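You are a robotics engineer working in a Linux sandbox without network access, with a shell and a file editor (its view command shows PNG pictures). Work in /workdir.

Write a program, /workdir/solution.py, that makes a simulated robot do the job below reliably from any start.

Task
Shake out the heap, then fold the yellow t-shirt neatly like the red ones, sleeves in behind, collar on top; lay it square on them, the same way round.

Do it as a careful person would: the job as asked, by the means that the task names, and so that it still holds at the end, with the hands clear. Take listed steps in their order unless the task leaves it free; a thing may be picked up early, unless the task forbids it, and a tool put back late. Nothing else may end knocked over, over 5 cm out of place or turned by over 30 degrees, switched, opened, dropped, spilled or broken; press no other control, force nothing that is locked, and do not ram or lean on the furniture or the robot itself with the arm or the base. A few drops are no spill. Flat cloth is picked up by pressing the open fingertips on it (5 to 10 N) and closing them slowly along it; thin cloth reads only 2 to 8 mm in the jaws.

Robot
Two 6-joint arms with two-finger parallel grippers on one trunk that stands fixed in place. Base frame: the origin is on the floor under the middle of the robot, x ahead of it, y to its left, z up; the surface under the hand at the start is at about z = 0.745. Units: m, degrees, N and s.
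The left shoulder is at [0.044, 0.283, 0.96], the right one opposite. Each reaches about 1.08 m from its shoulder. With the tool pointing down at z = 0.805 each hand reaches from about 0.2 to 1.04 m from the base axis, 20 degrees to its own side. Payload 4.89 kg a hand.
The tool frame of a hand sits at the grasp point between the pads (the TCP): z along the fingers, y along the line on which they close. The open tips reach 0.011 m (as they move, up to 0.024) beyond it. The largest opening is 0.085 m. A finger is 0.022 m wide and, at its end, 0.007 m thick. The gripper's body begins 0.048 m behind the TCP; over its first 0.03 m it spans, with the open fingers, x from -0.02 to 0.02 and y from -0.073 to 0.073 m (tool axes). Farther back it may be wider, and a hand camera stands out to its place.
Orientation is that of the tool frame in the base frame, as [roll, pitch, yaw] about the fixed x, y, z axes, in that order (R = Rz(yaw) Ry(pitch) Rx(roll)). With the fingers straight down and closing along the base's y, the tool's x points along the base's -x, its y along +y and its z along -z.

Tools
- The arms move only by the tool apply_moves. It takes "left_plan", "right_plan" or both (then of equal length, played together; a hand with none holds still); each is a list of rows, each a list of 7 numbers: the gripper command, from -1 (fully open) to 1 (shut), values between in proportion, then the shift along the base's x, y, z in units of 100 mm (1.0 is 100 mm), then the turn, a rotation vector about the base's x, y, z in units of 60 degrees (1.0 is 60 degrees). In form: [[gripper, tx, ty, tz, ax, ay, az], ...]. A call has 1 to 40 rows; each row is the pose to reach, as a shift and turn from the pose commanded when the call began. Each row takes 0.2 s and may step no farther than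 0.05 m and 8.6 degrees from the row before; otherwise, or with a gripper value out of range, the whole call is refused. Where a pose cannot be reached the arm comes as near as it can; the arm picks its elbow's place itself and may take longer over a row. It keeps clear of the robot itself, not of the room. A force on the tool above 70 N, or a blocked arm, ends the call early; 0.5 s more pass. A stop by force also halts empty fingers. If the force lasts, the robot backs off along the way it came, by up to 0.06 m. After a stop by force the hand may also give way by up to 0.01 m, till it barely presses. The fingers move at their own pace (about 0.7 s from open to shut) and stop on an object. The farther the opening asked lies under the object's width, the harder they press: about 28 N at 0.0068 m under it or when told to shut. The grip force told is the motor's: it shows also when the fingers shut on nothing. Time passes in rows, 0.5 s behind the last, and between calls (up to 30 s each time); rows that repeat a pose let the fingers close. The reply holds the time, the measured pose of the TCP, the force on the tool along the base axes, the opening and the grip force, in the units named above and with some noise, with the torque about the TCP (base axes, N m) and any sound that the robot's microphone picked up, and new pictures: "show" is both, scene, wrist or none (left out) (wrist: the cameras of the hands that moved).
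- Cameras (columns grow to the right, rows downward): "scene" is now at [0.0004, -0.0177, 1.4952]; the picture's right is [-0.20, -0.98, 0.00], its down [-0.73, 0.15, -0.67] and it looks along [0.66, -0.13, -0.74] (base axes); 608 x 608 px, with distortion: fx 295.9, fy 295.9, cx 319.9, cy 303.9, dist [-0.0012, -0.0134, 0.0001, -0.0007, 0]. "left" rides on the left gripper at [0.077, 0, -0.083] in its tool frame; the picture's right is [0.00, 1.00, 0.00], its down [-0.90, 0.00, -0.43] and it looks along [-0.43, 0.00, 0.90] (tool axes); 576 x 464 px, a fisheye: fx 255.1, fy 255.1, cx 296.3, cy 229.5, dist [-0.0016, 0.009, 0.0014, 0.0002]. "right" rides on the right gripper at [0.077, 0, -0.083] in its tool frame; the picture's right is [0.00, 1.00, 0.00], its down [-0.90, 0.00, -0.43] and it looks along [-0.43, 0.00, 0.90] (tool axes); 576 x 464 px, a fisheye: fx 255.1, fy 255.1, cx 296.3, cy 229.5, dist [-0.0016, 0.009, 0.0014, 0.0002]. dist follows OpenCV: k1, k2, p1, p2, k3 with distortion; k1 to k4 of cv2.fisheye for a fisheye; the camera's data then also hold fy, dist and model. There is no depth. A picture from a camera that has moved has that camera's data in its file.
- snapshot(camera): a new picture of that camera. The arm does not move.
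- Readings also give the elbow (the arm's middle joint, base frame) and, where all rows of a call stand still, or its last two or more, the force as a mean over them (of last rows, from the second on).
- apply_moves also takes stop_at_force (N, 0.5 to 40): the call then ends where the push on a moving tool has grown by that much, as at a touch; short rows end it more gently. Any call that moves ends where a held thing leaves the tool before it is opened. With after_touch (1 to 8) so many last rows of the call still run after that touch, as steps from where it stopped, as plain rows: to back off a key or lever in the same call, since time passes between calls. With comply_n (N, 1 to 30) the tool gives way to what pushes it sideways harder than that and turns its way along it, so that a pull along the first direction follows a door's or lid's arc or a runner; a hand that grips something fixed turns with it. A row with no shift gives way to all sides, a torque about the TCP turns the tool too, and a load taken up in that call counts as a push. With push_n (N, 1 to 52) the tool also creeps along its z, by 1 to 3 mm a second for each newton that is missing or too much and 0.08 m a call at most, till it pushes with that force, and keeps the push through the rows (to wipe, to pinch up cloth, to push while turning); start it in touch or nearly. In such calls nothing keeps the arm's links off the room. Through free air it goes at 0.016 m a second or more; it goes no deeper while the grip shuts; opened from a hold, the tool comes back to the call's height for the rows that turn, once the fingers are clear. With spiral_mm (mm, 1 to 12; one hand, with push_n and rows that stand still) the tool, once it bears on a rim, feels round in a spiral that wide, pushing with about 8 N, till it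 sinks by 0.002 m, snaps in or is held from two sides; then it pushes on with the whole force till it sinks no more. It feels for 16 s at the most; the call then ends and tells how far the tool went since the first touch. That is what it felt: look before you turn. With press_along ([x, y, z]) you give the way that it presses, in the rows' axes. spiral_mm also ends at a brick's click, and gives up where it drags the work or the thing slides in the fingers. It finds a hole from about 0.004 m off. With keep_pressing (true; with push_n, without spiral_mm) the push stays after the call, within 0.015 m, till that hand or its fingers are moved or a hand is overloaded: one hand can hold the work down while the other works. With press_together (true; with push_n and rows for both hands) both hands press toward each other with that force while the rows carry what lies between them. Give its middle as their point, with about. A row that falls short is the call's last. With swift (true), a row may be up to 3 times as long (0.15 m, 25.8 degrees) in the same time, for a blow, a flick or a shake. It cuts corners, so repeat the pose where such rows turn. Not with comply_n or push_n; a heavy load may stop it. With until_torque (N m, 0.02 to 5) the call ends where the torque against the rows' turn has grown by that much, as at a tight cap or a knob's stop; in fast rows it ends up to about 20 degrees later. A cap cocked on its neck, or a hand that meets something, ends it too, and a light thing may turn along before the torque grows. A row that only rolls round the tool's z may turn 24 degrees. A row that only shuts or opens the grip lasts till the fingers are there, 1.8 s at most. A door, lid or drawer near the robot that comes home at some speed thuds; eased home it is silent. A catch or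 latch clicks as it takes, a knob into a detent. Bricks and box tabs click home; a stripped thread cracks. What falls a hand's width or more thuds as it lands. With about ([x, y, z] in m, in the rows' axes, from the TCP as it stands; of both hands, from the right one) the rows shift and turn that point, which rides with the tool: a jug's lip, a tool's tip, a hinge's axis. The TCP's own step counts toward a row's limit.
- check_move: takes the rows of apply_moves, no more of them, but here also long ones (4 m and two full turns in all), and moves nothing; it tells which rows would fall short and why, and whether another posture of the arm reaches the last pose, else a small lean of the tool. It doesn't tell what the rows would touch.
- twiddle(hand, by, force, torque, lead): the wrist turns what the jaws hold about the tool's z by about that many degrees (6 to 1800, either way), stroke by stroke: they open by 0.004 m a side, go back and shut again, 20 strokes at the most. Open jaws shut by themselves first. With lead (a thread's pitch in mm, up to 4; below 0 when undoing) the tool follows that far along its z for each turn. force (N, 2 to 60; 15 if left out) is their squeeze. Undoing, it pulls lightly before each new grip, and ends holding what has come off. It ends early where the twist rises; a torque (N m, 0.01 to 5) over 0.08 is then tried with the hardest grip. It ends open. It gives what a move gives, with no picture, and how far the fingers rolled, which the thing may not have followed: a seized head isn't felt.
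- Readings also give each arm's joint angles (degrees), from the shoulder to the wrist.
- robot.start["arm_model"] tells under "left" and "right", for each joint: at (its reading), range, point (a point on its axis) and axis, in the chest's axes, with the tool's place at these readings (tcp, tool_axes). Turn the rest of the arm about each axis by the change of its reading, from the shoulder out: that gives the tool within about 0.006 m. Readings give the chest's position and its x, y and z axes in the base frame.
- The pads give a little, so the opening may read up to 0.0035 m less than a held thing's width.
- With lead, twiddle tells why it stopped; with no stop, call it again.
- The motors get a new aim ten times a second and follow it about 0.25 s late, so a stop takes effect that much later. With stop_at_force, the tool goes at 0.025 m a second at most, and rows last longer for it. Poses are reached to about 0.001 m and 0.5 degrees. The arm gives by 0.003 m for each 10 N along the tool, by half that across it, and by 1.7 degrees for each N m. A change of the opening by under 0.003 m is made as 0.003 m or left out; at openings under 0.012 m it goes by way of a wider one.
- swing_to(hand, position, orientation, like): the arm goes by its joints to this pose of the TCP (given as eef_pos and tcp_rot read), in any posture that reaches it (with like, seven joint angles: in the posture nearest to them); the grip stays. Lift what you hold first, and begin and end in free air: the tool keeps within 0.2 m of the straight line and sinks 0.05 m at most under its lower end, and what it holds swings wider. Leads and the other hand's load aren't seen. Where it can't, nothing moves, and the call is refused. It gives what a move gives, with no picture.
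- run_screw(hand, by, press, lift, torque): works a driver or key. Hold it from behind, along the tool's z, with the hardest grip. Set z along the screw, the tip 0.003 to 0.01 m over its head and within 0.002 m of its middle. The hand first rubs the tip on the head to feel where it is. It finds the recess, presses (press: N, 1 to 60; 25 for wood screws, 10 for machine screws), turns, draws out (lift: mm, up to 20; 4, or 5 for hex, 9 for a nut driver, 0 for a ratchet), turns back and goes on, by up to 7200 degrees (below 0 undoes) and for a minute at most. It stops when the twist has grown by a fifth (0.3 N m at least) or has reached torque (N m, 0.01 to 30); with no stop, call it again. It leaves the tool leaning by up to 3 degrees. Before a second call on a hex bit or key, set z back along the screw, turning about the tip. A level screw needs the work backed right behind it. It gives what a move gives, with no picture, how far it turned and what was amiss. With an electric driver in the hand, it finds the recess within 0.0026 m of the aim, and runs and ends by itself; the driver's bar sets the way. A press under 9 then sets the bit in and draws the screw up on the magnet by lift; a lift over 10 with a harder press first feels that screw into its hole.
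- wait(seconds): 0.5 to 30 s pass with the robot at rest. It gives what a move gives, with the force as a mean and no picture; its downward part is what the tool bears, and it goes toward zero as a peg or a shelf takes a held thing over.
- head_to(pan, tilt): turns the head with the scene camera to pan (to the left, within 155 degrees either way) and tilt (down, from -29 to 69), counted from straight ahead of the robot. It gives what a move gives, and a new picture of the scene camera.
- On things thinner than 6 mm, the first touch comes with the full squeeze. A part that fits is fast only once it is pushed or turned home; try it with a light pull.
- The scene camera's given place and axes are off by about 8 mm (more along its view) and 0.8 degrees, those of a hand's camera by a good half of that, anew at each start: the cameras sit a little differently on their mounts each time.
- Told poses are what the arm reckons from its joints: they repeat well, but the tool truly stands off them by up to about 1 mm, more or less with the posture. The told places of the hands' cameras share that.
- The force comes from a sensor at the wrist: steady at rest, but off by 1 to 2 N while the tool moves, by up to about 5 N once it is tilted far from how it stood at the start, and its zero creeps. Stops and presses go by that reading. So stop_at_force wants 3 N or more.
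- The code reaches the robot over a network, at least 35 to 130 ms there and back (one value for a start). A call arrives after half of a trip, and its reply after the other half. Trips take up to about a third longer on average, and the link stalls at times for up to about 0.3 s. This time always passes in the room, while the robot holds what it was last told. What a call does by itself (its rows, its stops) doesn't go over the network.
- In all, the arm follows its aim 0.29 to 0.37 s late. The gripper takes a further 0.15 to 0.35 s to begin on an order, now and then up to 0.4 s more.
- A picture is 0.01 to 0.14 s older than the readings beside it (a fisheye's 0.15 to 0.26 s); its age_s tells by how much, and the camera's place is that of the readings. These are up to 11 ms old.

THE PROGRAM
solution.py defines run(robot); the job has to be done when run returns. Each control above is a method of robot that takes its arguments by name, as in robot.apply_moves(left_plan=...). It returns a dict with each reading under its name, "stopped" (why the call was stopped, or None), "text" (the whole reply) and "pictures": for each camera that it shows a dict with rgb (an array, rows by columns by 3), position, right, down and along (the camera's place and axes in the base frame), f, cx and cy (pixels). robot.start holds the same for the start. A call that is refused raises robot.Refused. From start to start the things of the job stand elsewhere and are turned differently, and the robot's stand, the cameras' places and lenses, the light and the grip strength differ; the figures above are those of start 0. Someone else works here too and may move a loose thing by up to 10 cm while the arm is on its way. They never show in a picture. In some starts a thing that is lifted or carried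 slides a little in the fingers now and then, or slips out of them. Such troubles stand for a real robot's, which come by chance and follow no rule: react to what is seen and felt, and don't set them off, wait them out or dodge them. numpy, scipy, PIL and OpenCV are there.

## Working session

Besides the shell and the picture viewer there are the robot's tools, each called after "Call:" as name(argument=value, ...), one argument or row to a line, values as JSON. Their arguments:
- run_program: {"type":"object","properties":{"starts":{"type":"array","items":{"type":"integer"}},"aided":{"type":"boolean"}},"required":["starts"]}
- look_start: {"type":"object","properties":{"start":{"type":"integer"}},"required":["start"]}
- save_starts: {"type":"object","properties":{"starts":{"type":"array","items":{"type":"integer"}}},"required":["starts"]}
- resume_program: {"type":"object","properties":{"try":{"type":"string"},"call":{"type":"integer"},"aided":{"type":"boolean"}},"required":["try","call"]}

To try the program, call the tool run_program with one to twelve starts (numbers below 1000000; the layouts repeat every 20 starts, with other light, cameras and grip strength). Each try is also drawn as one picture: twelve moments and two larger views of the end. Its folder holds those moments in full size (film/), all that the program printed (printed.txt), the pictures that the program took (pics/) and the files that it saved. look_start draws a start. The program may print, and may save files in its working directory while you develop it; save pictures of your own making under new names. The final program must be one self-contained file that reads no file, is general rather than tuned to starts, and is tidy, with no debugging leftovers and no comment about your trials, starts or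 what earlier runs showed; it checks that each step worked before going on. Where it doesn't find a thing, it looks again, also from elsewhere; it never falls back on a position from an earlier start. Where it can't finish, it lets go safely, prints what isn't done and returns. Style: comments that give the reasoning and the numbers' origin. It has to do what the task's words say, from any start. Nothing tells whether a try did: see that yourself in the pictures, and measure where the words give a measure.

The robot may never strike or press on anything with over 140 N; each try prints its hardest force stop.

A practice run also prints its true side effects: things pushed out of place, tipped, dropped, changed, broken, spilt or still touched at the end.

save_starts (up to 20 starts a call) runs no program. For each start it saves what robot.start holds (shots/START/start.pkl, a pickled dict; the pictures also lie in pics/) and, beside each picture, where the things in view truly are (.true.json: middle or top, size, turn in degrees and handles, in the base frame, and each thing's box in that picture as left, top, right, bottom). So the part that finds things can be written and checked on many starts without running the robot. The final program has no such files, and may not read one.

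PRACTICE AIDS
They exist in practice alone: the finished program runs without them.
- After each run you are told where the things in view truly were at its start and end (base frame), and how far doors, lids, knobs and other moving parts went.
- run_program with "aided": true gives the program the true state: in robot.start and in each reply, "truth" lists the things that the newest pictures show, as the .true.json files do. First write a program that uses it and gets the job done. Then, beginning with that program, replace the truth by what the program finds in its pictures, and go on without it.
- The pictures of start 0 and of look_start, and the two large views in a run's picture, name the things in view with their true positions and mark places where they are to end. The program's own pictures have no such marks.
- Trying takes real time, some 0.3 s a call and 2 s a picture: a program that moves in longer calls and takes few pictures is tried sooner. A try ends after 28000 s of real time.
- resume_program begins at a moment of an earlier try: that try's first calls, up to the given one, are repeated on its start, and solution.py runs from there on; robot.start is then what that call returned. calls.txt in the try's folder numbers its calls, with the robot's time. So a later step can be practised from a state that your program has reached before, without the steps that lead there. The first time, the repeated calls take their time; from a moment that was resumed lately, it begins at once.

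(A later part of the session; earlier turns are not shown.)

```bash
cd /workdir && cat src/c_kin.py src/d_move.py src/e_pinch.py
```

```text
# --------------------------------------------------------------------------------- arm postures

# Link lengths and the arms' first axes, read off robot.start["arm_model"]; TIP is how far the
# shut fingertips reach beyond the TCP.
UPPER, FORE, OFFSET, WRIST, HAND, TIP = 0.425, 0.392, 0.134, 0.100, 0.242, 0.0235
ARM_BASE = {"left": np.array([0.06, 0.42, 0.96]), "right": np.array([0.06, -0.42, 0.96])}
# Balls that cover an arm: upper arm and elbow, forearm and wrist, gripper, then camera and fingers.
RADII = np.array([0.06] * 7 + [0.05] * 8 + [0.05, 0.045, 0.045, 0.04] + [0.025, 0.03, 0.03, 0.015])
UPPER_ARM, FROM_WRIST, BEFORE_FINGERS = slice(0, 5), slice(14, None), slice(0, -3)
TOO_STRAINED = 1.5         # each strain is 1 at a limit that still leaves about a centimetre


def tool(across, lean):
    """Fingers down and closing along `across`, then leaned to point toward `lean` (in degrees)."""
    y, lean = at(unit(across), 0), np.asarray(lean, float)
    upright = Rot.from_matrix(np.column_stack([np.cross(y, -Z), y, -Z]))
    return Rot.from_rotvec(np.stack([lean[..., 1], -lean[..., 0], 0 * lean[..., 0]], -1), degrees=True) * upright


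def ramp(x, easy, limit):
    return np.maximum(0, (x - easy) / (limit - easy))**2


def clear_of(*beyond):
    """The distance from a block, given the distances beyond its faces."""
    d = np.stack(beyond)
    return np.linalg.norm(np.maximum(d, 0), axis=0) + np.minimum(d.max(0), 0)


def posture(hand, tip, turns, table):
    """Strain, covering balls and last joint (degrees) of an arm, elbow up, for each tool orientation."""
    sign, base = (1.0 if hand == "right" else -1.0), ARM_BASE[hand]
    x, y, z = np.moveaxis(turns.as_matrix().reshape(-1, 3, 3), -1, 0)
    tcp = tip - TIP * z
    flange = tcp - HAND * z
    # Upper arm and forearm swing in one upright plane, which passes the flange at OFFSET.
    d = flange - base
    radius = np.hypot(d[:, 0], d[:, 1])
    bearing = np.arctan2(d[:, 1], d[:, 0]) - sign * np.arcsin(np.minimum(OFFSET / radius, 1))
    ahead = np.stack([np.cos(bearing), np.sin(bearing), 0 * bearing], -1)
    normal = np.cross(Z, ahead)
    link = np.cross(z, normal)
    bend = np.linalg.norm(link, axis=-1)          # 0 where the wrist is singular
    link /= bend[:, None] + 1e-9
    wrist = flange - WRIST * link
    out, rise = ((wrist - base) * ahead).sum(-1), wrist[:, 2] - base[2]
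    span = np.hypot(out, rise)
    fold = np.arccos(np.clip((span**2 - UPPER**2 - FORE**2) / (2 * UPPER * FORE), -1, 1))
    pitch = np.arctan2(out, rise) - np.arctan2(FORE * np.sin(fold), UPPER + FORE * np.cos(fold))
    elbow = base + UPPER * (np.sin(pitch)[:, None] * ahead + np.cos(pitch)[:, None] * Z)
    roll = np.degrees(np.arctan2(-(y * link).sum(-1), -(x * link).sum(-1)))

    def line(a, b, n):
        return [a + (b - a) * t for t in np.linspace(0, 1, n)]

    aside = sign * OFFSET * normal
    balls = np.stack(line(base + aside, elbow + aside, 6) + line(elbow, wrist - aside, 7)
                     + line(wrist - aside, wrist + 0.15 * aside, 3)[1:] + line(flange - 0.02 * z, tcp - 0.08 * z, 4)
                     + [tcp + 0.077 * x - 0.083 * z, tcp - 0.05 * z + 0.04 * y, tcp - 0.05 * z - 0.04 * y, tcp], 1)
    u, v = np.moveaxis(table.uv(balls), -1, 0)
    bx, by, bz = np.moveaxis(balls, -1, 0)

    def gap(distances, part=slice(None)):
        return (distances - RADII)[:, part].min(-1)

    own = np.linalg.norm(balls[:, FROM_WRIST, None] - balls[:, None, UPPER_ARM], axis=-1).min((1, 2))
    strains = [
        ramp(span, 0.775, 0.812), ramp(span, 0.25, 0.17), ramp(radius, 0.23, 0.16), ramp(out, 0.08, 0.0),
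        ramp(bend, 0.55, 0.25), ramp(abs(roll), 130, 168), ramp(own, 0.19, 0.145),
        # The robot's own mounting plate and the post of its head.
        ramp(gap(clear_of(bx - 0.135, bz - 0.81), FROM_WRIST), 0.05, 0.018),
        ramp(gap(clear_of(bx, abs(by) - 0.03), FROM_WRIST), 0.08, 0.04),
        # The furniture round the table, measured from its corner in the pictures: the wall shelf
        # behind its left end, the rack in front of its right end, the wall, and the top itself.
        ramp(gap(clear_of(0.46 - u, v + 0.01, 1.04 - bz)), 0.05, 0.01),
        ramp(gap(clear_of(u, 0.91 - v, bz - 1.32)), 0.05, 0.01),
        ramp(gap(0.8 - u), 0.08, 0.02),
        ramp(gap(bz - min(tip[2], PILE_TOP), BEFORE_FINGERS), 0.025, 0.003)]
    posture.terms = dict(zip("span fold axis back wrist roll own plate head shelf rack wall top".split(), strains))  #dbg
    return sum(strains), balls, roll


def crowding(a, b):
    """The strain between each of one arm's postures and each of the other's."""
    gaps = np.linalg.norm(a[:, None, :, None] - b[None, :, None, :], axis=-1) - RADII[:, None] - RADII
    return ramp(gaps.min((2, 3)), 0.06, 0.015)


class Goal:
    """A place for the fingertips, the line on which they close and their opening (None: as it is).

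    The tool leans as told unless that strains the arm; `give` (degrees) says how readily it departs
    from that. With `level` it departs only about the closing line, so that both tips still touch.
    """

    def __init__(self, p, across, width=None, lean=(0, 0), level=False, give=50):
        self.p, self.across, self.width = np.array(p, float), unit(across), width
        self.lean, self.level, self.give = np.asarray(lean, float), level, give

    def leans(self):
        if self.level:
            return self.lean + np.arange(-40, 41, 5.0)[:, None] * side(self.across)
        rings = [(0, 1), (8, 8), (16, 8), (25, 12), (35, 12), (47, 16), (58, 16), (68, 24)]
        return np.array([self.lean] + [r * heading(2 * np.pi * k / n) for r, n in rings for k in range(n)])


def best_leans(goals, table, standing, before):
    """Leans for the goals {hand: Goal}, their strain, and the lesser cost of leaning otherwise than
    wished or than `before`. `standing` lists the balls of an arm that holds still."""
    options = {}
    for hand, goal in goals.items():
        leans = goal.leans()
        strain, balls, _ = posture(hand, goal.p, tool(goal.across, leans), table)
        strain += sum(crowding(balls, other)[:, 0] for other in standing)
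        cost = 0.4 * (np.linalg.norm(leans - goal.lean, axis=1) / goal.give)**2
        if hand in before:
            cost += 0.2 * (np.linalg.norm(leans - before[hand].lean, axis=1) / 50)**2
        keep = np.argsort(strain + cost)[:30]
        options[hand] = leans[keep], strain[keep], cost[keep], balls[keep]
    if len(options) == 1:
        (hand, (leans, strain, cost, _)), = options.items()
        return {hand: leans[0]}, strain[0], cost[0]
    leans, strain, cost, balls = zip(options["left"], options["right"])
    strain = strain[0][:, None] + strain[1] + crowding(*balls)
    cost = cost[0][:, None] + cost[1]
    i, j = np.unravel_index(np.argmin(strain + cost), strain.shape)
    return {"left": leans[0][i], "right": leans[1][j]}, strain[i, j], cost[i, j]


# ---------------------------------------------------------------------------------------- moving

SHUT, OPEN = 0.0, 0.085
EMPTY = 0.001              # shut jaws read under this; the thinnest pinch of cloth reads 0.002


class Arms:
    """Moves the fingertips through goals, and watches that they get there and keep the cloth."""

    def __init__(self, robot):
        self.robot, self.reply, self.table = robot, robot.start, None
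        self.aim = {h: self.measured(h) for h in HANDS}
        self.width = {h: self.reply[h + "_gripper_width"] for h in HANDS}
        self.holding = set()

    def measured(self, hand):
        return np.array(self.reply[hand + "_eef_pos"]), Rot.from_euler("xyz", self.reply[hand + "_tcp_rot"], degrees=True)

    def now(self, hand):
        """The pose last commanded, as a Goal."""
        tcp, turn = self.aim[hand]
        z = turn.apply(Z)
        lean = unit(z[:2]) * np.degrees(np.arccos(np.clip(-z[2], -1, 1)))
        upright = Rot.from_rotvec([-lean[1], lean[0], 0], degrees=True) * turn
        return Goal(tcp + TIP * z, upright.apply([0, 1, 0])[:2], None, lean)

    def moved(self, hand, shift, width=None):
        now = self.now(hand)
        return Goal(now.p + shift, now.across, width, now.lean, give=20)

    def lift_force(self, hand):
        return self.reply[hand + "_wrist_force"][2]

    def has_cloth(self, hand):
        return self.reply[hand + "_gripper_width"] > EMPTY

    def send(self, rows, **options):
        """Plays rows {hand: [(TCP, orientation, opening)]}, at most 40 to a call."""
        for first in range(0, len(next(iter(rows.values()))), 40):
            part = {h: rows[h][first:first + 40] for h in rows}
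            plans = {h + "_plan": [[float(np.clip(1 - 2 * width / OPEN, -1, 1)), *((tcp - self.aim[h][0]) * 10).tolist(),
                                    *((turn * self.aim[h][1].inv()).as_rotvec(degrees=True) / 60).tolist()]
                                   for tcp, turn, width in part[h]] for h in part}
            try:
                self.reply = self.robot.apply_moves(**plans, **options)
            except self.robot.Refused as refusal:
                raise Setback(f"a move was refused: {refusal}")
            stopped, short = self.reply["stopped"], False
            for h in part:
                tcp, turn, self.width[h] = part[h][-1]
                reached = self.measured(h)
                off = dist(tcp, reached[0]) > 0.015 or (reached[1] * turn.inv()).magnitude() > 0.1
                self.aim[h] = reached if stopped or off else (tcp, turn)
                short |= off
            dbg_move(self, part, short)  #dbg
            lost = {h for h in self.holding if not self.has_cloth(h)}
            if lost:
                self.holding -= lost
                raise Setback("the cloth slipped out of the fingers")
            if stopped and "as much as was asked" in stopped:       # the touch that was felt for
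                return
            if stopped or short:
                raise Setback(stopped or "an arm fell short of its pose")

    def run(self, keys, step=0.045, **options):
        """Goes in straight lines through keys [{hand: Goal}], leaning just as they say."""
        hands = list(keys[0])
        rows, width, before = {h: [] for h in hands}, dict(self.width), {h: self.now(h) for h in hands}
        for key in keys:
            yaw = {h: angle(before[h].across, key[h].across) for h in hands}
            # A row may step 0.05 m and 8.6 degrees.
            n = int(np.ceil(max(max(1, dist(key[h].p, before[h].p) / step,
                                    (abs(np.degrees(yaw[h])) + dist(key[h].lean, before[h].lean)) / 8) for h in hands)))
            for h in hands:
                a, b = before[h], key[h]
                width[h] = width[h] if b.width is None else b.width
                for t in np.arange(1, n + 1) / n:
                    turn = tool(turned(a.across, t * yaw[h]), a.lean + t * (b.lean - a.lean))
                    rows[h].append((a.p + t * (b.p - a.p) - TIP * turn.apply(Z), turn, width[h]))
            before = key
        self.send(rows, **options)

    def yaw_between(self, hand, a, b):
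        """The turn from goal a to goal b, taken the way round that the last joint's range allows."""
        rolls = [posture(hand, g.p, tool(g.across, g.lean), self.table)[2][0] for g in (a, b)]
        yaw = angle(a.across, b.across)
        return yaw + 2 * np.pi * np.round((np.radians(rolls[1] - rolls[0]) - yaw) / (2 * np.pi))

    def weigh(self, steps):
        """For steps [{hand: Goal}] on their own: the keys, the worst strain and the mean cost."""
        keys, strains, costs = [], [], []
        for goals in steps:
            leans, strain, cost = best_leans(goals, self.table, [], keys[-1] if keys else {})
            keys.append({h: Goal(g.p, g.across, g.width, leans[h]) for h, g in goals.items()})
            strains.append(strain)
            costs.append(strain + cost)
        return keys, max(strains), np.mean(costs)

    def go(self, steps, **options):
        """Goes through the steps, choosing the leans anew every 0.12 m or 50 degrees on the way."""
        hands = list(steps[0])
        standing = [posture(h, self.now(h).p, self.aim[h][1], self.table)[1] for h in HANDS if h not in hands]
        keys = [{h: self.now(h) for h in hands}]
        worst = 0  #dbg
        for goals in steps:
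            before = keys[-1]
            yaw = {h: self.yaw_between(h, before[h], goals[h]) for h in hands}
            n = 1 + int(max(max(dist(goals[h].p, before[h].p) / 0.12, abs(yaw[h]) / 0.9) for h in hands))
            last = best_leans(goals, self.table, standing, {})[0] if n > 1 else None
            between = [{h: Goal(a.p + t * (goals[h].p - a.p), turned(a.across, t * yaw[h]), goals[h].width,
                                a.lean + t * (last[h] - a.lean)) for h, a in before.items()} for t in np.arange(1, n) / n]
            for part in between + [goals]:
                leans = best_leans(part, self.table, standing, keys[-1])[0]
                worst = max(worst, dbg_strain(self, part, leans, standing))  #dbg
                keys.append({h: Goal(g.p, g.across, g.width, leans[h]) for h, g in part.items()})
        if worst > 0.6: note("   strain", float(worst), len(keys), dbg_terms(self, keys[1:]))  #dbg
        self.run(keys[1:], **options)

    def shift(self, shifts, width=None, **options):
        self.run([{h: self.moved(h, d, width) for h, d in shifts.items()}], **options)

    def rising(self, hands, z):
        """The step, if one is needed, that takes the hands straight up to z."""
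        lacking = {h: max(0, z - self.now(h).p[2]) for h in hands}
        return [{h: self.moved(h, lacking[h] * Z) for h in hands}] if max(lacking.values()) > 0.02 else []

    def release(self, hands, opening=0.03):
        self.holding -= set(hands)
        self.shift({h: 0 * Z for h in hands}, opening)

    def shake(self, hands, stroke):
        """Two swift strokes to and fro; each turning pose is repeated so that it isn't cut."""
        self.send({h: [(self.aim[h][0] + k * at(stroke, 0), self.aim[h][1], SHUT) for k in (1, 1, 0, 0, 1, 1, 0, 0, 0)]
                   for h in hands}, swift=True)


# -------------------------------------------------------------------------------------- pinching

HOVER = 0.075              # from this height a hand's camera shows the cloth between the fingers
PRESS = 6.0                # within the 5 to 10 N that the task names for taking up flat cloth


class Grasp:
    """A pinch: the fingertips, `opening` apart along `across`, pressed on a surface at height z.

    The hand's own close view corrects its place, so that the cloth's `edges`, each given as (way
    out, distance), lie that far from it. A `tip` (way out, distance, depth) is an end of the cloth.
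    """

    def __init__(self, p, across, opening, edges=(), tip=None, z=TOP, lean=(0, 0)):
        self.p, self.across, self.opening = np.array(p, float), unit(across), opening
        self.edges, self.tip, self.z, self.lean = edges, tip, z, lean

    def turned(self, a):
        return Grasp(self.p, turned(self.across, a), self.opening, self.edges, self.tip, self.z, self.lean)

    def goal(self, height):
        return Goal(at(self.p, self.z + height), self.across, self.opening, self.lean, level=True, give=35)

    def touching(self, height):
        """The goal at which the lowest corner of the leaning fingers is that high over the surface."""
        tilts = np.radians([self.lean @ side(self.across), self.lean @ self.across])
        corner = abs(np.sin(tilts)) @ [0.009, self.opening / 2 + 0.005]
        return Goal(at(self.p, self.z + corner + height), self.across, None, self.lean)

    def rise(self):
        """Wide fingers reach farther down as they close; the hand makes way for that, unless the
        lower finger rises anyway because the closing line slopes."""
        return max(0, 0.12 * (self.opening - 0.035) - self.opening / 2 * abs(np.sin(np.radians(self.lean @ self.across))))

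    def aim(self, cam):
        view = View(cam, self.p, 0.1, 0.001, self.z + 0.004)
        cloth = closed(opened(view.yellow, 2), 3)
        was = self.p.copy()  #dbg
        if self.tip:
            out, inset, depth = self.tip
            x, y = np.moveaxis(Frame(self.p + inset * out, out).xy(view.xy), -1, 0)
            end = largest(cloth & (abs(x) < 0.05) & (abs(y) < 0.045))
            if not end.any() or y[end].max() > 0.04:
                dbg_view("aimfail", view, cloth, [was])  #dbg
                raise Setback("the cloth is not where it was")
            self.p = end_of(view.xy[end], out, depth) - inset * out
        for n, (out, inset) in enumerate(self.edges):
            # A band is followed outward; it keeps 0.015 m farther off the edges still to be found.
            band = Frame(self.p + inset * out - 0.015 * sum(later for later, _ in self.edges[n + 1:]), out)
            ys = np.arange(-0.035, 0.04, 0.001)
            covered = view.value(cloth, band.at(np.linspace(-0.008, 0.008, 7)[:, None], ys[:, None, None])).mean(1) > 0.5
            if not covered.any() or covered[-4:].any():
                dbg_view("aimfail", view, cloth, [was])  #dbg
                raise Setback("the cloth is not where it was")
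            self.p = self.p + out * ys[covered][-1]
        dbg_view("aim", view, cloth, [was, self.p]); note("  aim", self.p - was)  #dbg
        return self.p


class Hands(Arms):
    """Takes up cloth with one hand or both."""

    def choose(self, options, then=lambda grasps: []):
        """Of options [{hand: Grasp}], each either way round, the grasps with which the pinch and
        the steps then(grasps) come easiest, and their worst strain.

        A hand leans only about its closing line. So where the left one is strained, it tries
        closing at 45 degrees to the line wished, which lets it lean, and reach, another way.
        """
        rated = []
        for skew in (0, np.pi / 4, -np.pi / 4):
            for option in options:
                for turns in itertools.product((0, np.pi), repeat=len(option)):
                    grasps = {h: g.turned(a + skew * (h == "left")) for (h, g), a in zip(option.items(), turns)}
                    keys, strain, cost = self.weigh([{h: g.goal(z) for h, g in grasps.items()} for z in (HOVER, 0)] + then(grasps))
                    turning = sum(abs(self.yaw_between(h, self.now(h), keys[0][h])) for h in grasps)
                    rated.append((strain + cost + 0.03 * turning + abs(skew), grasps, strain))
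                    rated[-1][1][next(iter(grasps))].keys = keys, skew  #dbg
            _, grasps, strain = min(rated, key=lambda rating: rating[0])
            if strain < 1 and not skew:
                break
        dbg_choice(self, min(rated, key=lambda rating: rating[0]))  #dbg
        return grasps, strain

    def pinch(self, grasps):
        (key,), strain, _ = self.weigh([{h: g.goal(0) for h, g in grasps.items()}])
        if strain > TOO_STRAINED:
            raise Setback("the cloth lies out of reach")
        above = {h: Goal(g.p + HOVER * Z, g.across, g.width, g.lean, give=20) for h, g in key.items()}
        self.go(self.rising(grasps, TOP + HOVER) + [above], show="wrist")
        free = {h: self.lift_force(h) for h in grasps}
        for h, g in grasps.items():
            g.lean = key[h].lean
            g.aim(self.reply["pictures"][h])
        self.run([{h: g.touching(0.03) for h, g in grasps.items()}])
        self.run([{h: g.touching(z) for h, g in grasps.items()} for z in (0.008, 0)], stop_at_force=PRESS + 2)
        for _ in range(6):
            lacking = {h: PRESS - (self.lift_force(h) - free[h]) for h in grasps}
            if max(map(abs, lacking.values())) < 2.5:
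                break
            # The arm gives by 0.003 m for each 10 N, and the cloth a little more.
            self.shift({h: -Z * np.clip(0.0004 * force, -0.005, 0.003) for h, force in lacking.items()})
        self.run([{h: self.moved(h, g.rise() * Z, width) for h, g in grasps.items()} for width in (0.033, SHUT)])
        self.holding |= {h for h in grasps if self.has_cloth(h)}
        if not self.holding >= set(grasps):
            raise Setback("a pinch caught no cloth")

    def lay_down(self, sweeps, opening):
        """Lets go, then strokes the cloth that the pinches had gathered out flat again."""
        self.release(sweeps, opening)
        self.go([{h: self.moved(h, sweep) for h, sweep in sweeps.items()}])

    def tauten(self, most):
        """Parts the hands till the cloth between them pulls, eases it by 0.014 m, and gives their gap."""
        line = self.now("right").p - self.now("left").p
        out = unit(line) * (most - np.linalg.norm(line)) / 2
        self.shift({"left": -out, "right": out}, stop_at_force=3.5)
        if self.reply["stopped"]:
            self.shift({"left": 0.007 * unit(line), "right": -0.007 * unit(line)})
        return dist(self.now("right").p, self.now("left").p)


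def abreast(middle, line, gap, z, across):
    """Goals for both hands, `gap` apart on a line that runs from the left to the right one."""
    return {h: Goal(at(middle + k * line * gap / 2, z), across[h]) for h, k in zip(HANDS, (-1, 1))}


def either_hand(grasps):
    return [dict(zip(HANDS, grasps)), dict(zip(HANDS, grasps[::-1]))]


def corner_grasps(axes, outline, end, opening, inset, z):
    """Grasps at both corners of the collar end (1) or the other end (-1) of a folded shirt."""
    grasps, out = [], end * axes.up
    for k in (1, -1):
        x, y = (axes.xy(outline) * [k, end]).T
        corner_x = np.median(x[(x > 0.05) & (y > y.max() - 0.09) & (y < y.max() - 0.05)]) - 0.018
        corner_y = y[abs(x - corner_x) < 0.006].max() - inset
        grasps.append(Grasp(axes.at(k * corner_x, end * corner_y), out, opening, [(k * axes.left, 0.018), (out, inset)], z=z))
    return grasps
```

```bash
cd /workdir && cat src/f_job.py
```

```text
# --------------------------------------------------------------------------------------- the job

# Where the side folds lie from the shirt's middle: half a red shirt's width (0.106 m), plus the
# 0.005 m that a closing pinch draws the cloth outward. The shoulders widen when the packet hangs.
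FOLD_AT_HEM, FOLD_AT_SLEEVE = 0.111, 0.108
SLIDE = 0.003              # the first fold draws the shirt to its side, and so takes in less than the second
SHORT_OF_HEM = 0.018       # the shoulders are laid so far short of the hem; the collar makes that up
MOST_SETBACKS, MOST_SECONDS = 12, 1200     # the work gives up after five times its usual length
FORCE_ONE = 0  #dbg
TURNS = (0, 14, -14, 76, 90)  #dbg
HEM_IN = 0.02  #dbg
LENIENT = False  #dbg
CLIMB = 0.02  #dbg


class Job:
    """The steps of the work. Each first looks whether the shirt is as that step needs it."""

    def __init__(self, robot):
        self.robot, self.hands = robot, Hands(robot)
        self.table = self.pile = self.pile_shape = self.sheet = None
        self.place = None              # where the shirt was last seen or left
        self.bias = np.zeros(2)        # by how much the right hand's camera misplaces things
        self.last_look = (None, None, None)
        self.repeats = 0               # how often the present step has met with a setback

    def opening(self, usual):
        """A pinch takes more cloth when its step is being repeated."""
        return usual + 0.005 * self.repeats

    # ---- looking

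    def spot(self, colour, cams=()):
        """The rough place of the yellow or the red cloth, and the pictures; the head turns till it shows."""
        turns = (self.robot.head_to(pan=pan, tilt=45)["pictures"]["scene"] for pan in (-15, -50, 25, -85))
        for cam in itertools.chain(cams, turns):
            view = View(cam, [0.65, -0.15], 0.8, 0.004, TOP + 0.03)
            cloth = view.garment(getattr(view, colour))
            if view.area(cloth) > 0.008:           # a third of the heap
                return view.xy[cloth].mean(0), cam
        raise Setback(f"no {colour} shirt is in view")

    def parked(self, hand):
        return Goal(at(self.table.at(0.15, -0.12 if hand == "left" else 0.6), 1.07), -self.table.v, OPEN)

    def look(self, centre, z, across=None):
        """A view from the right hand, high enough to show the whole shirt between and before the fingers."""
        reply, place, cam = self.last_look
        if reply is not self.hands.reply or across is not None or dist(place, centre) > 0.04:
            across = -self.table.v if across is None else across
            away = unit(centre - ARM_BASE["right"][:2])
            for back in (0, 0.04, 0.08, 0.12, 0.16):       # a hand that cannot be right above looks aslant
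                above = Goal(at(centre - 0.03 * side(across) - back * away, TOP + 0.375), across, OPEN,
                             np.degrees(back / 0.375) * away, give=15)
                if dist(self.hands.weigh([{"right": above}])[0][0]["right"].lean, above.lean) < 5:
                    break
            self.hands.go(self.hands.rising(HANDS, PILE_TOP + 0.1) + [{"left": self.parked("left"), "right": above}], show="wrist")
            cam = self.hands.reply["pictures"]["right"]
            cam = dict(cam, position=cam["position"] - at(self.bias, 0))
            self.last_look = self.hands.reply, centre, cam
        return View(cam, centre, 0.42, 0.002, z, self.table.u)

    def look_at_shirt(self, z=TOP + 0.003):
        for _ in range(4):
            view = self.look(self.place, z)
            cut_off = grown(view.shirt, 2) & ~view.seen
            if view.area(view.shirt) < 0.005:
                self.place = self.spot("yellow")[0]
            elif cut_off.any():
                self.place = self.place + 0.05 * unit(view.xy[cut_off].mean(0) - self.place)
            elif dist(view.xy[view.shirt].mean(0), self.place) > 0.08:
                self.place = view.xy[view.shirt].mean(0)
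            else:
                dbg_view(self.step, view, None); dbg_truth(self.hands, self.step)  #dbg
                return view
        raise Setback("the yellow shirt is not to be seen from above")

    def look_at_pile(self, place, across=None):
        for _ in range(3):
            view = self.look(place, PILE_TOP - 0.006, across)      # the height of its rounded edges
            red = view.garment(view.red)
            pile = find_folded(view, red)
            if pile and dist(pile.o, place) < 0.06:
                dbg_view("pile", view, red); note("pile", pile.o, pile.up, pile.size, pile.print_at)  #dbg
                return pile, view.cam
            place = view.xy[red].mean(0) if red.any() else self.spot("red")[0]
        raise Setback("the pile of red shirts is not to be made out")

    def survey(self):
        pictures = self.robot.start["pictures"]
        cams = [pictures[name] for name in ("scene", "right", "left")]
        self.place, cam = self.spot("yellow", cams)
        self.table = self.hands.table = find_table(cams + [cam] * all(cam is not c for c in cams), self.place)
        if self.table is None:
            raise Setback("the table is not to be made out")
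        note("table", self.table.o, np.degrees(self.table.yaw))  #dbg
        # The camera's error turns with the hand. So the pile truly lies halfway between where two
        # opposite views show it, and their difference gives the error in the usual view.
        self.bias = np.zeros(2)
        one = self.look_at_pile(self.spot("red", cams)[0], self.table.u)[0]
        other = self.look_at_pile(one.o, -self.table.u)[0]
        self.pile = one
        if dist(one.o, other.o) < 0.04:                            # else the pile has been moved meanwhile
            self.bias, self.pile.o = side(one.o - other.o) / 2, (one.o + other.o) / 2
        # From right above its corner the table is seen more exactly; but the views have to agree.
        close = find_table([self.look(self.table.at(0.12, 0.2), TOP).cam], self.place)
        if close and dist(close.o, self.table.o) < 0.04 and abs(close.yaw - self.table.yaw) < np.radians(4):
            self.table = self.hands.table = close
        note("table", self.table.o, np.degrees(self.table.yaw), "bias", self.bias, "pile", self.pile.o)  #dbg

    def surface(self, p):
        return PILE_TOP if (abs(self.pile.xy(p)) < self.pile.size / 2).all() else TOP

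    def site(self, u, aside=0.0):
        """A point on the middle line of the free end of the table, between its edge and the pile."""
        free = self.table.uv(self.pile.corners())[:, 1].min()
        return self.table.at(u, np.clip(free - 0.24, 0.18, 0.23) + aside)

    # ---- shaking out

    def shake_out(self):
        """Lifts and spreads the shirt till its hem shows."""
        view = self.look_at_shirt(TOP + 0.02)
        self.unfold(view, find_tips(view))
        for _ in range(4):
            view = self.look_at_shirt()
            if find_hem(view):
                return
            # What the left hand held last is an end of the shirt, and so the best thing to lift next.
            left_end = end_of(view.xy[view.shirt], -self.table.v), -self.table.v
            self.unfold(view, [left_end] + find_tips(view))

    def unfold(self, view, tips):
        hands, table = self.hands, self.table
        grasps, others = [], opened(view.green | view.red, 2)
        for end, out in tips:
            # The fingers need the table under them, and must keep off the other garments.
            for inset in (0.018, 0.035, 0.05):
                p = end - inset * out
                if table.uv(p).min() > 0.015 and not others[np.linalg.norm(view.xy - p, axis=-1) < 0.035].any():
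                    grasps.append(Grasp(p, side(out), 0.05, tip=(out, inset, 0.025), z=self.surface(p) + 0.002))
                    break
        middle = view.xy[np.unravel_index(ndi.distance_transform_edt(view.shirt).argmax(), view.shirt.shape)]
        if not grasps:                             # no tip lies free on the table
            grasps = [Grasp(middle, table.v, 0.06, z=self.surface(middle) + 0.005)]
        grasp = hands.choose([{"right": grasps[self.repeats % len(grasps)]}])[0]["right"]
        hands.pinch({"right": grasp})
        self.place = self.site(0.25)

        def right_hand(p, height):
            return {"right": Goal(at(p, TOP + height), grasp.across)}

        # By a sleeve the shirt hangs 0.55 m long. Drawn to the right as it is lowered, it trails its other end.
        hands.go([right_hand(grasp.p, 0.15), right_hand(middle, 0.33), right_hand(self.site(0.25, -0.05), 0.57)])
        hands.shake(["right"], -0.08 * table.u)
        for height in (0.28, 0.08):                # a shirt that is still folded hangs shorter
            hands.go([right_hand(self.site(0.25, -0.12), height + 0.25), right_hand(self.site(0.25, 0.22), height)])
            view = self.look_from_left(self.site(0.25, -0.15), 0.185, table.u, 0.27)
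            if (table.uv(view.xy[view.shirt])[:, 1] < table.uv(self.site(0, 0.1))[1]).sum() > 100:
                break
            hands.go([{"left": self.parked("left")}])
        else:
            raise Setback("the shirt's free end is not in view")
        end = end_of(view.xy[view.shirt], -table.v, 0.008)
        hands.pinch(hands.choose([{"left": Grasp(end + 0.014 * table.v, table.u, self.opening(0.036), tip=(-table.v, 0.014, 0.008))}])[0])
        self.spread()
        hands.release(["left"])
        view = self.look_from_left(self.site(0.25, -0.11), 0.285, -table.v, 0.42)
        if not find_hem(view):
            # The hands had two corners across the shirt; the corner that hung down lies next to the right hand's.
            cloth, out = view.xy[view.shirt], unit(table.u - 0.5 * table.v)
            end = end_of(cloth[cloth @ table.u > (cloth @ table.u).max() - 0.06], out)
            hands.pinch(hands.choose([{"left": Grasp(end - 0.02 * out, side(out), 0.045, tip=(out, 0.02, 0.02))}])[0])
            self.spread()
        hands.release(sorted(hands.holding))

    def look_from_left(self, p, height, across, half):
        """A view from the left hand, while the right one holds the shirt."""
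        self.hands.go(self.hands.rising(["left"], TOP + 0.11) + [{"left": Goal(at(p, TOP + height), across, OPEN)}], show="wrist")
        view = View(self.hands.reply["pictures"]["left"], p + 0.07 * self.table.v, half, 0.002, TOP + 0.004)
        dbg_view("left", view, view.shirt); dbg_truth(self.hands, "left")  #dbg
        return view

    def spread(self):
        """Stretches the shirt between the hands, shakes it, and lays it out toward the robot."""
        hands, table = self.hands, self.table
        across = {h: hands.now(h).across for h in HANDS}

        def held(u, height, gap):
            return abreast(self.site(u, -0.01), table.v, gap, TOP + height, across)

        gap = min(dist(hands.now("left").p, hands.now("right").p) - 0.03, 0.44)
        hands.go([held(0.27, 0.2, gap), held(0.28, 0.4, gap)])
        gap = hands.tauten(0.52)                   # the span of the sleeves
        note("gap", gap)  #dbg
        hands.shake(HANDS, -0.1 * table.u)
        last = held(0.11, 0.032, min(gap, 0.48))
        last["right"].p[2] = PILE_TOP + 0.02       # it may end over the pile's edge
        hands.go([held(0.38, 0.36, gap), held(0.16, 0.11, gap), last])

    # ---- laying flat

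    def lay_flat(self):
        """Lays the shirt out by its hem; should it come face up, it is turned by its left sleeve."""
        for _ in range(3):
            view = self.look_at_shirt()
            hem = find_hem(view)
            if not hem:
                raise Spoilt("the hem does not show")
            self.lay_by_hem(view, *hem)
            view = self.look_at_shirt()
            if view.area(view.blue & view.shirt) < 0.001:
                return self.check_flat(view)
            cloth = view.xy[view.shirt]
            sleeve = cloth[self.table.uv(cloth)[:, 0] < self.table.uv(self.place)[0] - 0.05]
            self.unfold(view, [(end_of(sleeve, -self.table.v), -self.table.v)])
        raise Spoilt("the shirt keeps coming face up")

    def lay_steps(self, grasps, inward, hem_u):
        table, line = self.table, grasps["right"].p - grasps["left"].p
        gap, hang = np.linalg.norm(line) - 0.015, LENGTH - 0.015       # the pinches gather some cloth

        def held(u, height):
            return abreast(self.site(u), table.v, gap, TOP + height, {h: turned(g.across, angle(line, table.v)) for h, g in grasps.items()})

        lift = abreast(grasps["left"].p + line / 2 + 0.02 * inward, unit(line), gap, TOP + 0.08, {h: g.across for h, g in grasps.items()})
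        # The collar touches down near the table's front edge, but not nearer to the robot than the
        # arms can hold it; then the hands sink by as much as they advance.
        near = max(hem_u - hang, (0.24 - self.site(0)[0]) / table.u[0])
        return [lift, held(0.25, 0.28), held(0.22, hang + 0.06), held(near, hang + 0.03), held(near, hang),
                held(hem_u - 0.035, 0.037), held(hem_u, 0.007)]

    def lay_by_hem(self, view, a, b, inward):
        hands, table = self.hands, self.table
        if (b - a) @ table.v < 0:
            a, b = b, a
        line, opening = unit(b - a), self.opening(0.035)
        inset = opening / 2 - 0.003                # the outer finger stands on the cloth's very edge
        corners = {h: Grasp(corner - inset * out + 0.012 * inward, line, opening, [(out, inset), (-inward, 0.012)])
                   for h, corner, out in (("left", a, -line), ("right", b, line))}
        # The hem goes as far back as the arms and the green heap behind it allow.
        green = table.uv(view.xy[opened(view.green, 3)])
        room = green[abs(green[:, 1] - table.uv(self.site(0))[1]) < WIDTH / 2 + 0.02, 0].min(initial=1.0)
        for hem_u in np.arange(np.clip(room - 0.03, 0.44, 0.49), 0.39, -0.015):
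            grasps = hands.choose([corners], lambda grasps: self.lay_steps(grasps, inward, hem_u))[0]
            if hands.weigh(self.lay_steps(grasps, inward, hem_u)[-1:])[1] < 0.8:
                break
        note("  lay", room, hem_u)  #dbg
        hands.pinch(grasps)
        self.place = self.site(hem_u + 0.012 - LENGTH / 2)
        steps = self.lay_steps(grasps, inward, hem_u)
        hands.go(steps[:3])
        hands.shake(HANDS, -0.1 * table.u)
        hands.go(steps[3:])
        hands.lay_down({"left": at(-0.03 * table.v, -0.002), "right": at(0.03 * table.v, -0.002)}, 0.025)

    def check_flat(self, view):
        hem = find_hem(view)
        if not hem or hem[2] @ self.table.u > -0.9:
            raise Setback("the shirt has not come down flat")
        self.sheet = fit_sheet(view, Frame((hem[0] + hem[1]) / 2, hem[2]), 0.24)
        note("flat", self.sheet.o, self.sheet.up, self.sheet.size, view.area(view.shirt))  #dbg
        if (abs(self.sheet.size - [WIDTH, LENGTH]) > 0.03).any() or view.area(view.shirt) < 0.9 * WIDTH * LENGTH:
            raise Setback("the shirt has not come down flat")
< truncated lines 265-297 >
...- self.table.uv(self.sheet.at(k * far, height))[1])
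                if far > FOLD_AT_HEM + 0.03:
                    spots.append(Grasp(self.sheet.at(k * (far - over - inset), height), out, opening, [] if over else [(out, inset)]))
            if not spots:
                return view
            grasps, strain = hands.choose(either_hand(spots), then) if len(spots) == 2 else (None, np.inf)
            if FORCE_ONE and k == 1: strain = 9  #dbg
            if strain > TOO_STRAINED:
                grasps = hands.choose([{h: spots[0]} for h in HANDS], then)[0]
                hands.go([{h: self.parked(h) for h in HANDS if h not in grasps}])
            hands.pinch(grasps)
            hands.go(then(grasps), step=0.03)
            hands.lay_down({h: at(-0.04 * out, -0.002) for h in grasps}, 0.02)
        raise Spoilt("a side does not stay folded")

    def side_steps(self, k, grasps):
        """Half a circle about the fold line, flattened by a fifth so that the cloth stays slack."""
        steps = [{} for _ in range(6)]
        for h, g in grasps.items():
            x, y = self.sheet.xy(g.p)
            line = (FOLD_AT_SLEEVE if y > LENGTH / 2 else FOLD_AT_HEM) - k * SLIDE
            radius = k * x - g.opening / 2 * abs(g.across @ self.sheet.left) - line
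            for step, t in zip(steps, np.arange(1, 7) / 6):
                p = self.sheet.at(k * (line + radius * np.cos(np.pi * t) + 0.006 * t), y)
                step[h] = Goal(at(p, TOP + 0.002 + 0.012 * t + 0.8 * radius * np.sin(np.pi * t)), g.across)
        return steps

    def look_at_strip(self):
        view = self.look_at_shirt()
        strip = fit_sheet(view, self.sheet, LENGTH - 0.07)
        x, y = strip.xy(view.outline(view.shirt)).T
        widths = np.array([np.ptp(x[abs(y - height) < 0.01]) for height in np.linspace(0.025, strip.size[1] - 0.06, 8)])
        note("strip", strip.o, strip.up, strip.size, widths, abs(x).max())  #dbg
        if LENIENT: widths = self.pile.size[0]  #dbg
        if abs(widths - self.pile.size[0]).max() > 0.028 or abs(strip.size[1] - LENGTH) > 0.03:
            raise Spoilt("the sides are not folded in straight")
        self.sheet = strip
        return view

    def fold_in_half(self):
        hands = self.hands
        view = self.look_at_strip()
        room = min(self.table.uv(self.sheet.at(x, SHOULDER_AT))[0] for x in (-0.09, 0.09))
        if room < 0.01:                            # the outer fingers need the table under them
            self.tug(0.03 - room)
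            view = self.look_at_strip()
        strip, opening = self.sheet, self.opening(0.04)
        shoulders = corner_grasps(strip, view.outline(view.shirt), 1, opening, opening / 2, TOP + 0.001)
        grasps = hands.choose(either_hand(shoulders), lambda grasps: self.half_steps(grasps, 0.1)[3:])[0]
        hands.pinch(grasps)
        pull = min((0, 0.05, 0.1, 0.15), key=lambda pull: sum(hands.weigh(self.half_steps(grasps, pull))[1:]) + 2 * pull)
        note("  pull", pull)  #dbg
        steps = self.half_steps(grasps, pull)
        self.place = strip.at(0, pull + LENGTH / 4)
        hands.go(steps[:6], step=0.035, show="wrist")
        for h in HANDS:                            # the hem is now in view: aim at where it lies
            end = steps[-1][h].p[:2].copy()
            shift = Grasp(end, strip.up, 0, [(-strip.up, opening + SHORT_OF_HEM)]).aim(hands.reply["pictures"][h]) - end
            for step in steps[6:]:
                step[h].p[:2] += shift
        hands.go(steps[6:], step=0.03)
        hands.lay_down({h: at(-0.04 * strip.up, 0) for h in HANDS}, 0.022)

    def tug(self, far):
        """Draws the folded strip back by the middle of its hem."""
        back = -self.sheet.up
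        grasps = self.hands.choose([{"right": Grasp(self.sheet.at(0, 0.015), back, 0.036, [(back, 0.015)])}])[0]
        self.hands.pinch(grasps)
        self.hands.go([{"right": self.hands.moved("right", at(t * far * back, z))} for t, z in ((0.2, 0.012), (1, 0.007))], step=0.02)
        self.hands.lay_down({"right": at(0.03 * back, 0)}, 0.025)
        self.sheet.o = self.sheet.o + far * back
        self.place = self.place + far * back

    def half_steps(self, grasps, pull):
        """The shoulders go up, over, and down on the hem. Where that lies too far for the arms,
        they first go higher, which draws the whole strip nearer by `pull`."""
        steps = [{} for _ in range(8)]
        for h, g in grasps.items():
            x, y = self.sheet.xy(g.p)
            start, end = y - g.opening / 2 + pull, g.opening + SHORT_OF_HEM + pull
            radius = (start - end) / 2
            for step, a in zip(steps, np.radians([20, 45, 70, 90, 110, 135, 160, 180])):
                along = end + radius * (1 + np.cos(a))
                over = max(0, along - y - 0.3 * pull)
                height = 0.004 + 0.016 * a / np.pi + 0.7 * radius * np.sin(a) + 1.2 * over
                step[h] = Goal(at(self.sheet.at(x, along - over), TOP + height), g.across)
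        return steps

    # ---- stacking

    def check_packet(self, view, slack):
        """The folded shirt, if it is like the red ones; `slack` allows for its lying askew or draped."""
        packet = find_folded(view, view.shirt)
        if packet is None:
            raise Spoilt("the shirt is no packet with the print on top")
        note("packet", packet.o, np.degrees(angle(self.pile.up, packet.up)), packet.size, "out", packet.sticks_out, "fill", packet.fill, "print", packet.print_at)  #dbg
        if (abs(packet.size - self.pile.size).max() > 0.025 + slack or packet.sticks_out > 0.015 + slack
                or packet.fill < 0.925 - 2 * slack or abs(packet.print_at - self.pile.print_at).max() > 0.03 + slack):
            raise Spoilt("the shirt is not folded neatly")
        return packet

    def carry(self):
        hands = self.hands
        view = self.look_at_shirt(TOP + 0.012)
        if dist(self.place, self.pile.o) < 0.25:
            return
        packet = self.check_packet(view, 0.003)
        self.pile, cam = self.look_at_pile(self.pile.o)
        close = View(cam, self.pile.o, 0.14, 0.002, PILE_TOP - 0.006, self.pile.up)
        self.pile_shape = close.garment(close.red)
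        opening = self.opening(0.04)
        corners = dict(zip(HANDS, corner_grasps(packet, view.outline(view.shirt), -1, opening, opening / 2 - 0.003, TOP + 0.002)))
        landing = self.landing(packet, corners["left"])
        note("  landing", self.pile.xy(landing.o))  #dbg
        grasps = hands.choose([corners], lambda grasps: self.carry_steps(packet, landing, grasps))[0]
        hands.pinch(grasps)
        steps = self.carry_steps(packet, landing, grasps)
        hands.go(steps[:4], step=0.035)
        dbg_snap(self, "hang")  #dbg
        self.place = landing.o
        hands.go(steps[4:], step=0.025)
        hands.lay_down({h: at(-0.03 * landing.up, 0.012) for h in HANDS}, 0.025)

    def carry_steps(self, packet, landing, grasps):
        """The packet is peeled up by its fold, hangs, touches down with its collar at the landing's
        far edge and is laid toward the near one."""
        opening = grasps["left"].opening
        hang = packet.size[1] - opening + 0.008

        def held(axes, y, z):
            return {h: Goal(at(axes.at(packet.xy(g.p)[0], y), z), turned(g.across, angle(packet.up, axes.up)), None, g.lean)
                    for h, g in grasps.items()}

        start, high = (opening - packet.size[1]) / 2, PILE_TOP + hang
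        far, near = self.pile.size[1] / 2 + 0.01, -self.pile.size[1] / 2 + opening - 0.012
        top = max(self.surface(landing.at(x, 0)) for x in (-0.09, 0.09))
        return [held(packet, start + 0.02, TOP + 0.07), held(packet, start + 0.1, TOP + hang - 0.03), held(packet, start + 0.15, high + 0.02),
                held(landing, far, high + 0.02), held(landing, far - 0.005, top + hang - 0.005), held(landing, far - 0.06, top + hang - 0.06),
                held(landing, near + 0.04, top + 0.065), held(landing, near, top + 0.014)]

    def landing(self, packet, left):
        """The place nearest to the pile, and turned like it, where the left hand can lay its corner.

        It lies to the pile's left, within the 14 degrees that a tow can steer, and either well up on
        the pile or so far off that the towing hand fits in between.
        """
        for far in np.r_[0:0.155:0.01, 0.27:0.4:0.015]:
            for turn in np.radians(TURNS):
                place = Frame(self.pile.o + far * turned(self.pile.left, turn), self.pile.up, self.pile.size)
                if far < 0.02 or self.table.uv(place.corners())[:, 0].min() > -0.015:
                    if any(self.hands.weigh(self.carry_steps(packet, place, {"left": left.turned(a)})[3::2])[1] < 1 for a in (0, np.pi)):
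                        return place
        raise Setback("both hands cannot come near the pile")

    def square_up(self):
        """Tows the packet till its edges lie on the pile's."""
        for tows in range(4):
            view = self.look(self.pile.o, PILE_TOP + 0.015)
            self.pile.o, self.pile.up = track_pile(view.cam, PILE_TOP - 0.006, self.pile, self.pile_shape)
            dbg_view("stack", view, None, lines=[self.pile.corners()]); dbg_truth(self.hands, "stack"); note("tracked", self.pile.o, self.pile.up)  #dbg
            if view.area(view.shirt) > 0.02 and dist(view.xy[view.shirt].mean(0), self.pile.o) > 0.2:
                self.place = view.xy[view.shirt].mean(0)
                view = self.look_at_shirt(TOP + 0.012)
            packet = self.check_packet(view, 0.03)
            self.place = packet.o
            off = abs(self.pile.xy(packet.corners()) - self.pile.xy(self.pile.corners())).max()
            note("  off", off, self.pile.xy(packet.o))  #dbg
            # The task allows 0.025 m. A tow is worth it only for a shift that it can mend.
            if off < 0.02 or abs(self.pile.xy(packet.o)).max() < 0.012 or tows == 3:
                break
            self.tow(packet)
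        if LENIENT: return  #dbg
        self.check_packet(view, 0.003)
        if off > 0.027:
            raise Spoilt("the shirt does not lie square on the pile")

    def tow(self, packet):
        """Draws the packet along one of its axes by the middle of the edge that leads."""
        hands, pile = self.hands, self.pile
        way = packet.xy(pile.o)
        axis = np.argmax(abs(way))
        far, out = abs(way[axis]), (packet.left, packet.up)[axis] * np.sign(way[axis])
        opening, inset = 0.07, 0.021               # the outer finger comes down 0.012 m beyond the edge
        turn, arm = angle(packet.up, pile.up), packet.size[axis] / 2 - inset
        drift = np.clip((pile.o - packet.o) @ side(out), -0.3 * far, 0.3 * far)
        # The packet turns as the line of pull misses its centre of weight, which the sleeves put
        # 0.005 m toward the collar; 0.0088 m2 is its radius of gyration, squared.
        aside = np.clip((drift * arm - 0.0088 * turn) / far, -0.03, 0.03) + 0.005 * packet.up @ side(out)
        hitch = arm * out + aside * side(out)
        # Leaned inward, the outer finger reaches lower and gets under all the layers.
        z = self.surface(packet.o + hitch + (inset + 0.012) * out) - 0.001
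        grasp = hands.choose([{"right": Grasp(packet.o + hitch, out, opening, [(out, inset)], z=z, lean=-18 * out)}])[0]["right"]
        hands.pinch({"right": grasp})
        note("  hitch", hands.reply["right_gripper_width"])  #dbg
        if hands.reply["right_gripper_width"] < 0.005 - 0.001 * axis:      # the upper half alone reads 0.0035 m
            raise Setback("the pinch has not taken all the layers")
        # The closing inner finger has drawn the packet on by 0.015 m; a draped one is yet to lie flat.
        far += max(0, pile.size[axis] - packet.size[axis]) / 2 - 0.015
        shift = far * out + drift * side(out) + turned(hitch, turn) - hitch
        note("  tow", way, np.degrees(turn), drift, aside, shift)  #dbg

        def towed(t, height):
            return {"right": Goal(at(grasp.p + t * shift, PILE_TOP + height), turned(grasp.across, t * turn), None, grasp.lean, give=20)}

        # Lifted higher, the corners would droop and crease it; lower, it would drag the red shirt along.
        hands.go([towed(0, 0.022), towed(0.2, 0.03 + CLIMB * (z < TOP)), towed(0.6, 0.03 + CLIMB * (z < TOP)), towed(1, 0.022)], step=0.015)
        hands.lay_down({"right": at(0.02 * turned(out, turn), 0.008)}, 0.045)

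    # ---- the whole

    def put_down(self):
        """Lowers what the hands still hold: in place if it is low, else on the free end of the table."""
        hands, held = self.hands, sorted(self.hands.holding)
        middle = np.mean([hands.now(h).p for h in held], 0)
        stations = [at(middle, min(middle[2], self.surface(middle[:2]) + 0.04))]
        if middle[2] > TOP + 0.2:
            for h in set(HANDS) - set(held):
                hands.go(hands.rising([h], TOP + 0.15) + [{h: self.parked(h)}])
            self.place = self.site(0.25)
            stations = [at(self.site(0.33), max(middle[2], TOP + 0.35)), at(self.site(0.15), TOP + 0.06)]
        hands.go([{h: hands.moved(h, p - middle) for h in held} for p in stations])

    def let_go(self):
        hands = self.hands
        moves = [self.put_down] * bool(hands.holding) + [
            lambda: hands.release(HANDS, 0.04),
            lambda: hands.shift({h: max(0, PILE_TOP + 0.12 - hands.now(h).p[2]) * Z for h in HANDS})]
        for move in moves:
            try:
                move()
            except Setback as setback:
                print("While letting go:", setback)

    def work(self):
        steps = [self.survey, self.shake_out, self.lay_flat, self.fold_right_side, self.fold_left_side,
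                 self.fold_in_half, self.carry, self.square_up]
        done = 0
        done = [step.__name__ for step in steps].index(getattr(self, "resume_at", "survey"))  #dbg
        for _ in range(MOST_SETBACKS):
            try:
                for step in steps[done:]:
                    self.step = step.__name__; note("STEP", self.step, self.hands.reply["clock"]); dbg_state(self)  #dbg
                    step()
                    done, self.repeats = done + 1, 0
                print("The yellow shirt lies folded on the pile.")
                return
            except (Setback, ValueError) as setback:       # numpy's error where an outline lacks a part
                print(f"Setback in {steps[done].__name__}: {setback}")
                note("SETBACK", self.step, repr(setback))  #dbg
                self.let_go()
                self.repeats += 1
                if isinstance(setback, Spoilt) or self.repeats > 2:
                    done, self.repeats = min(done, 1), 0
            if self.hands.reply["clock"] > MOST_SECONDS:
                break
        print("Not done:", ", ".join(step.__name__ for step in steps[done:]))


def run(robot):
    Job(robot).work()
```

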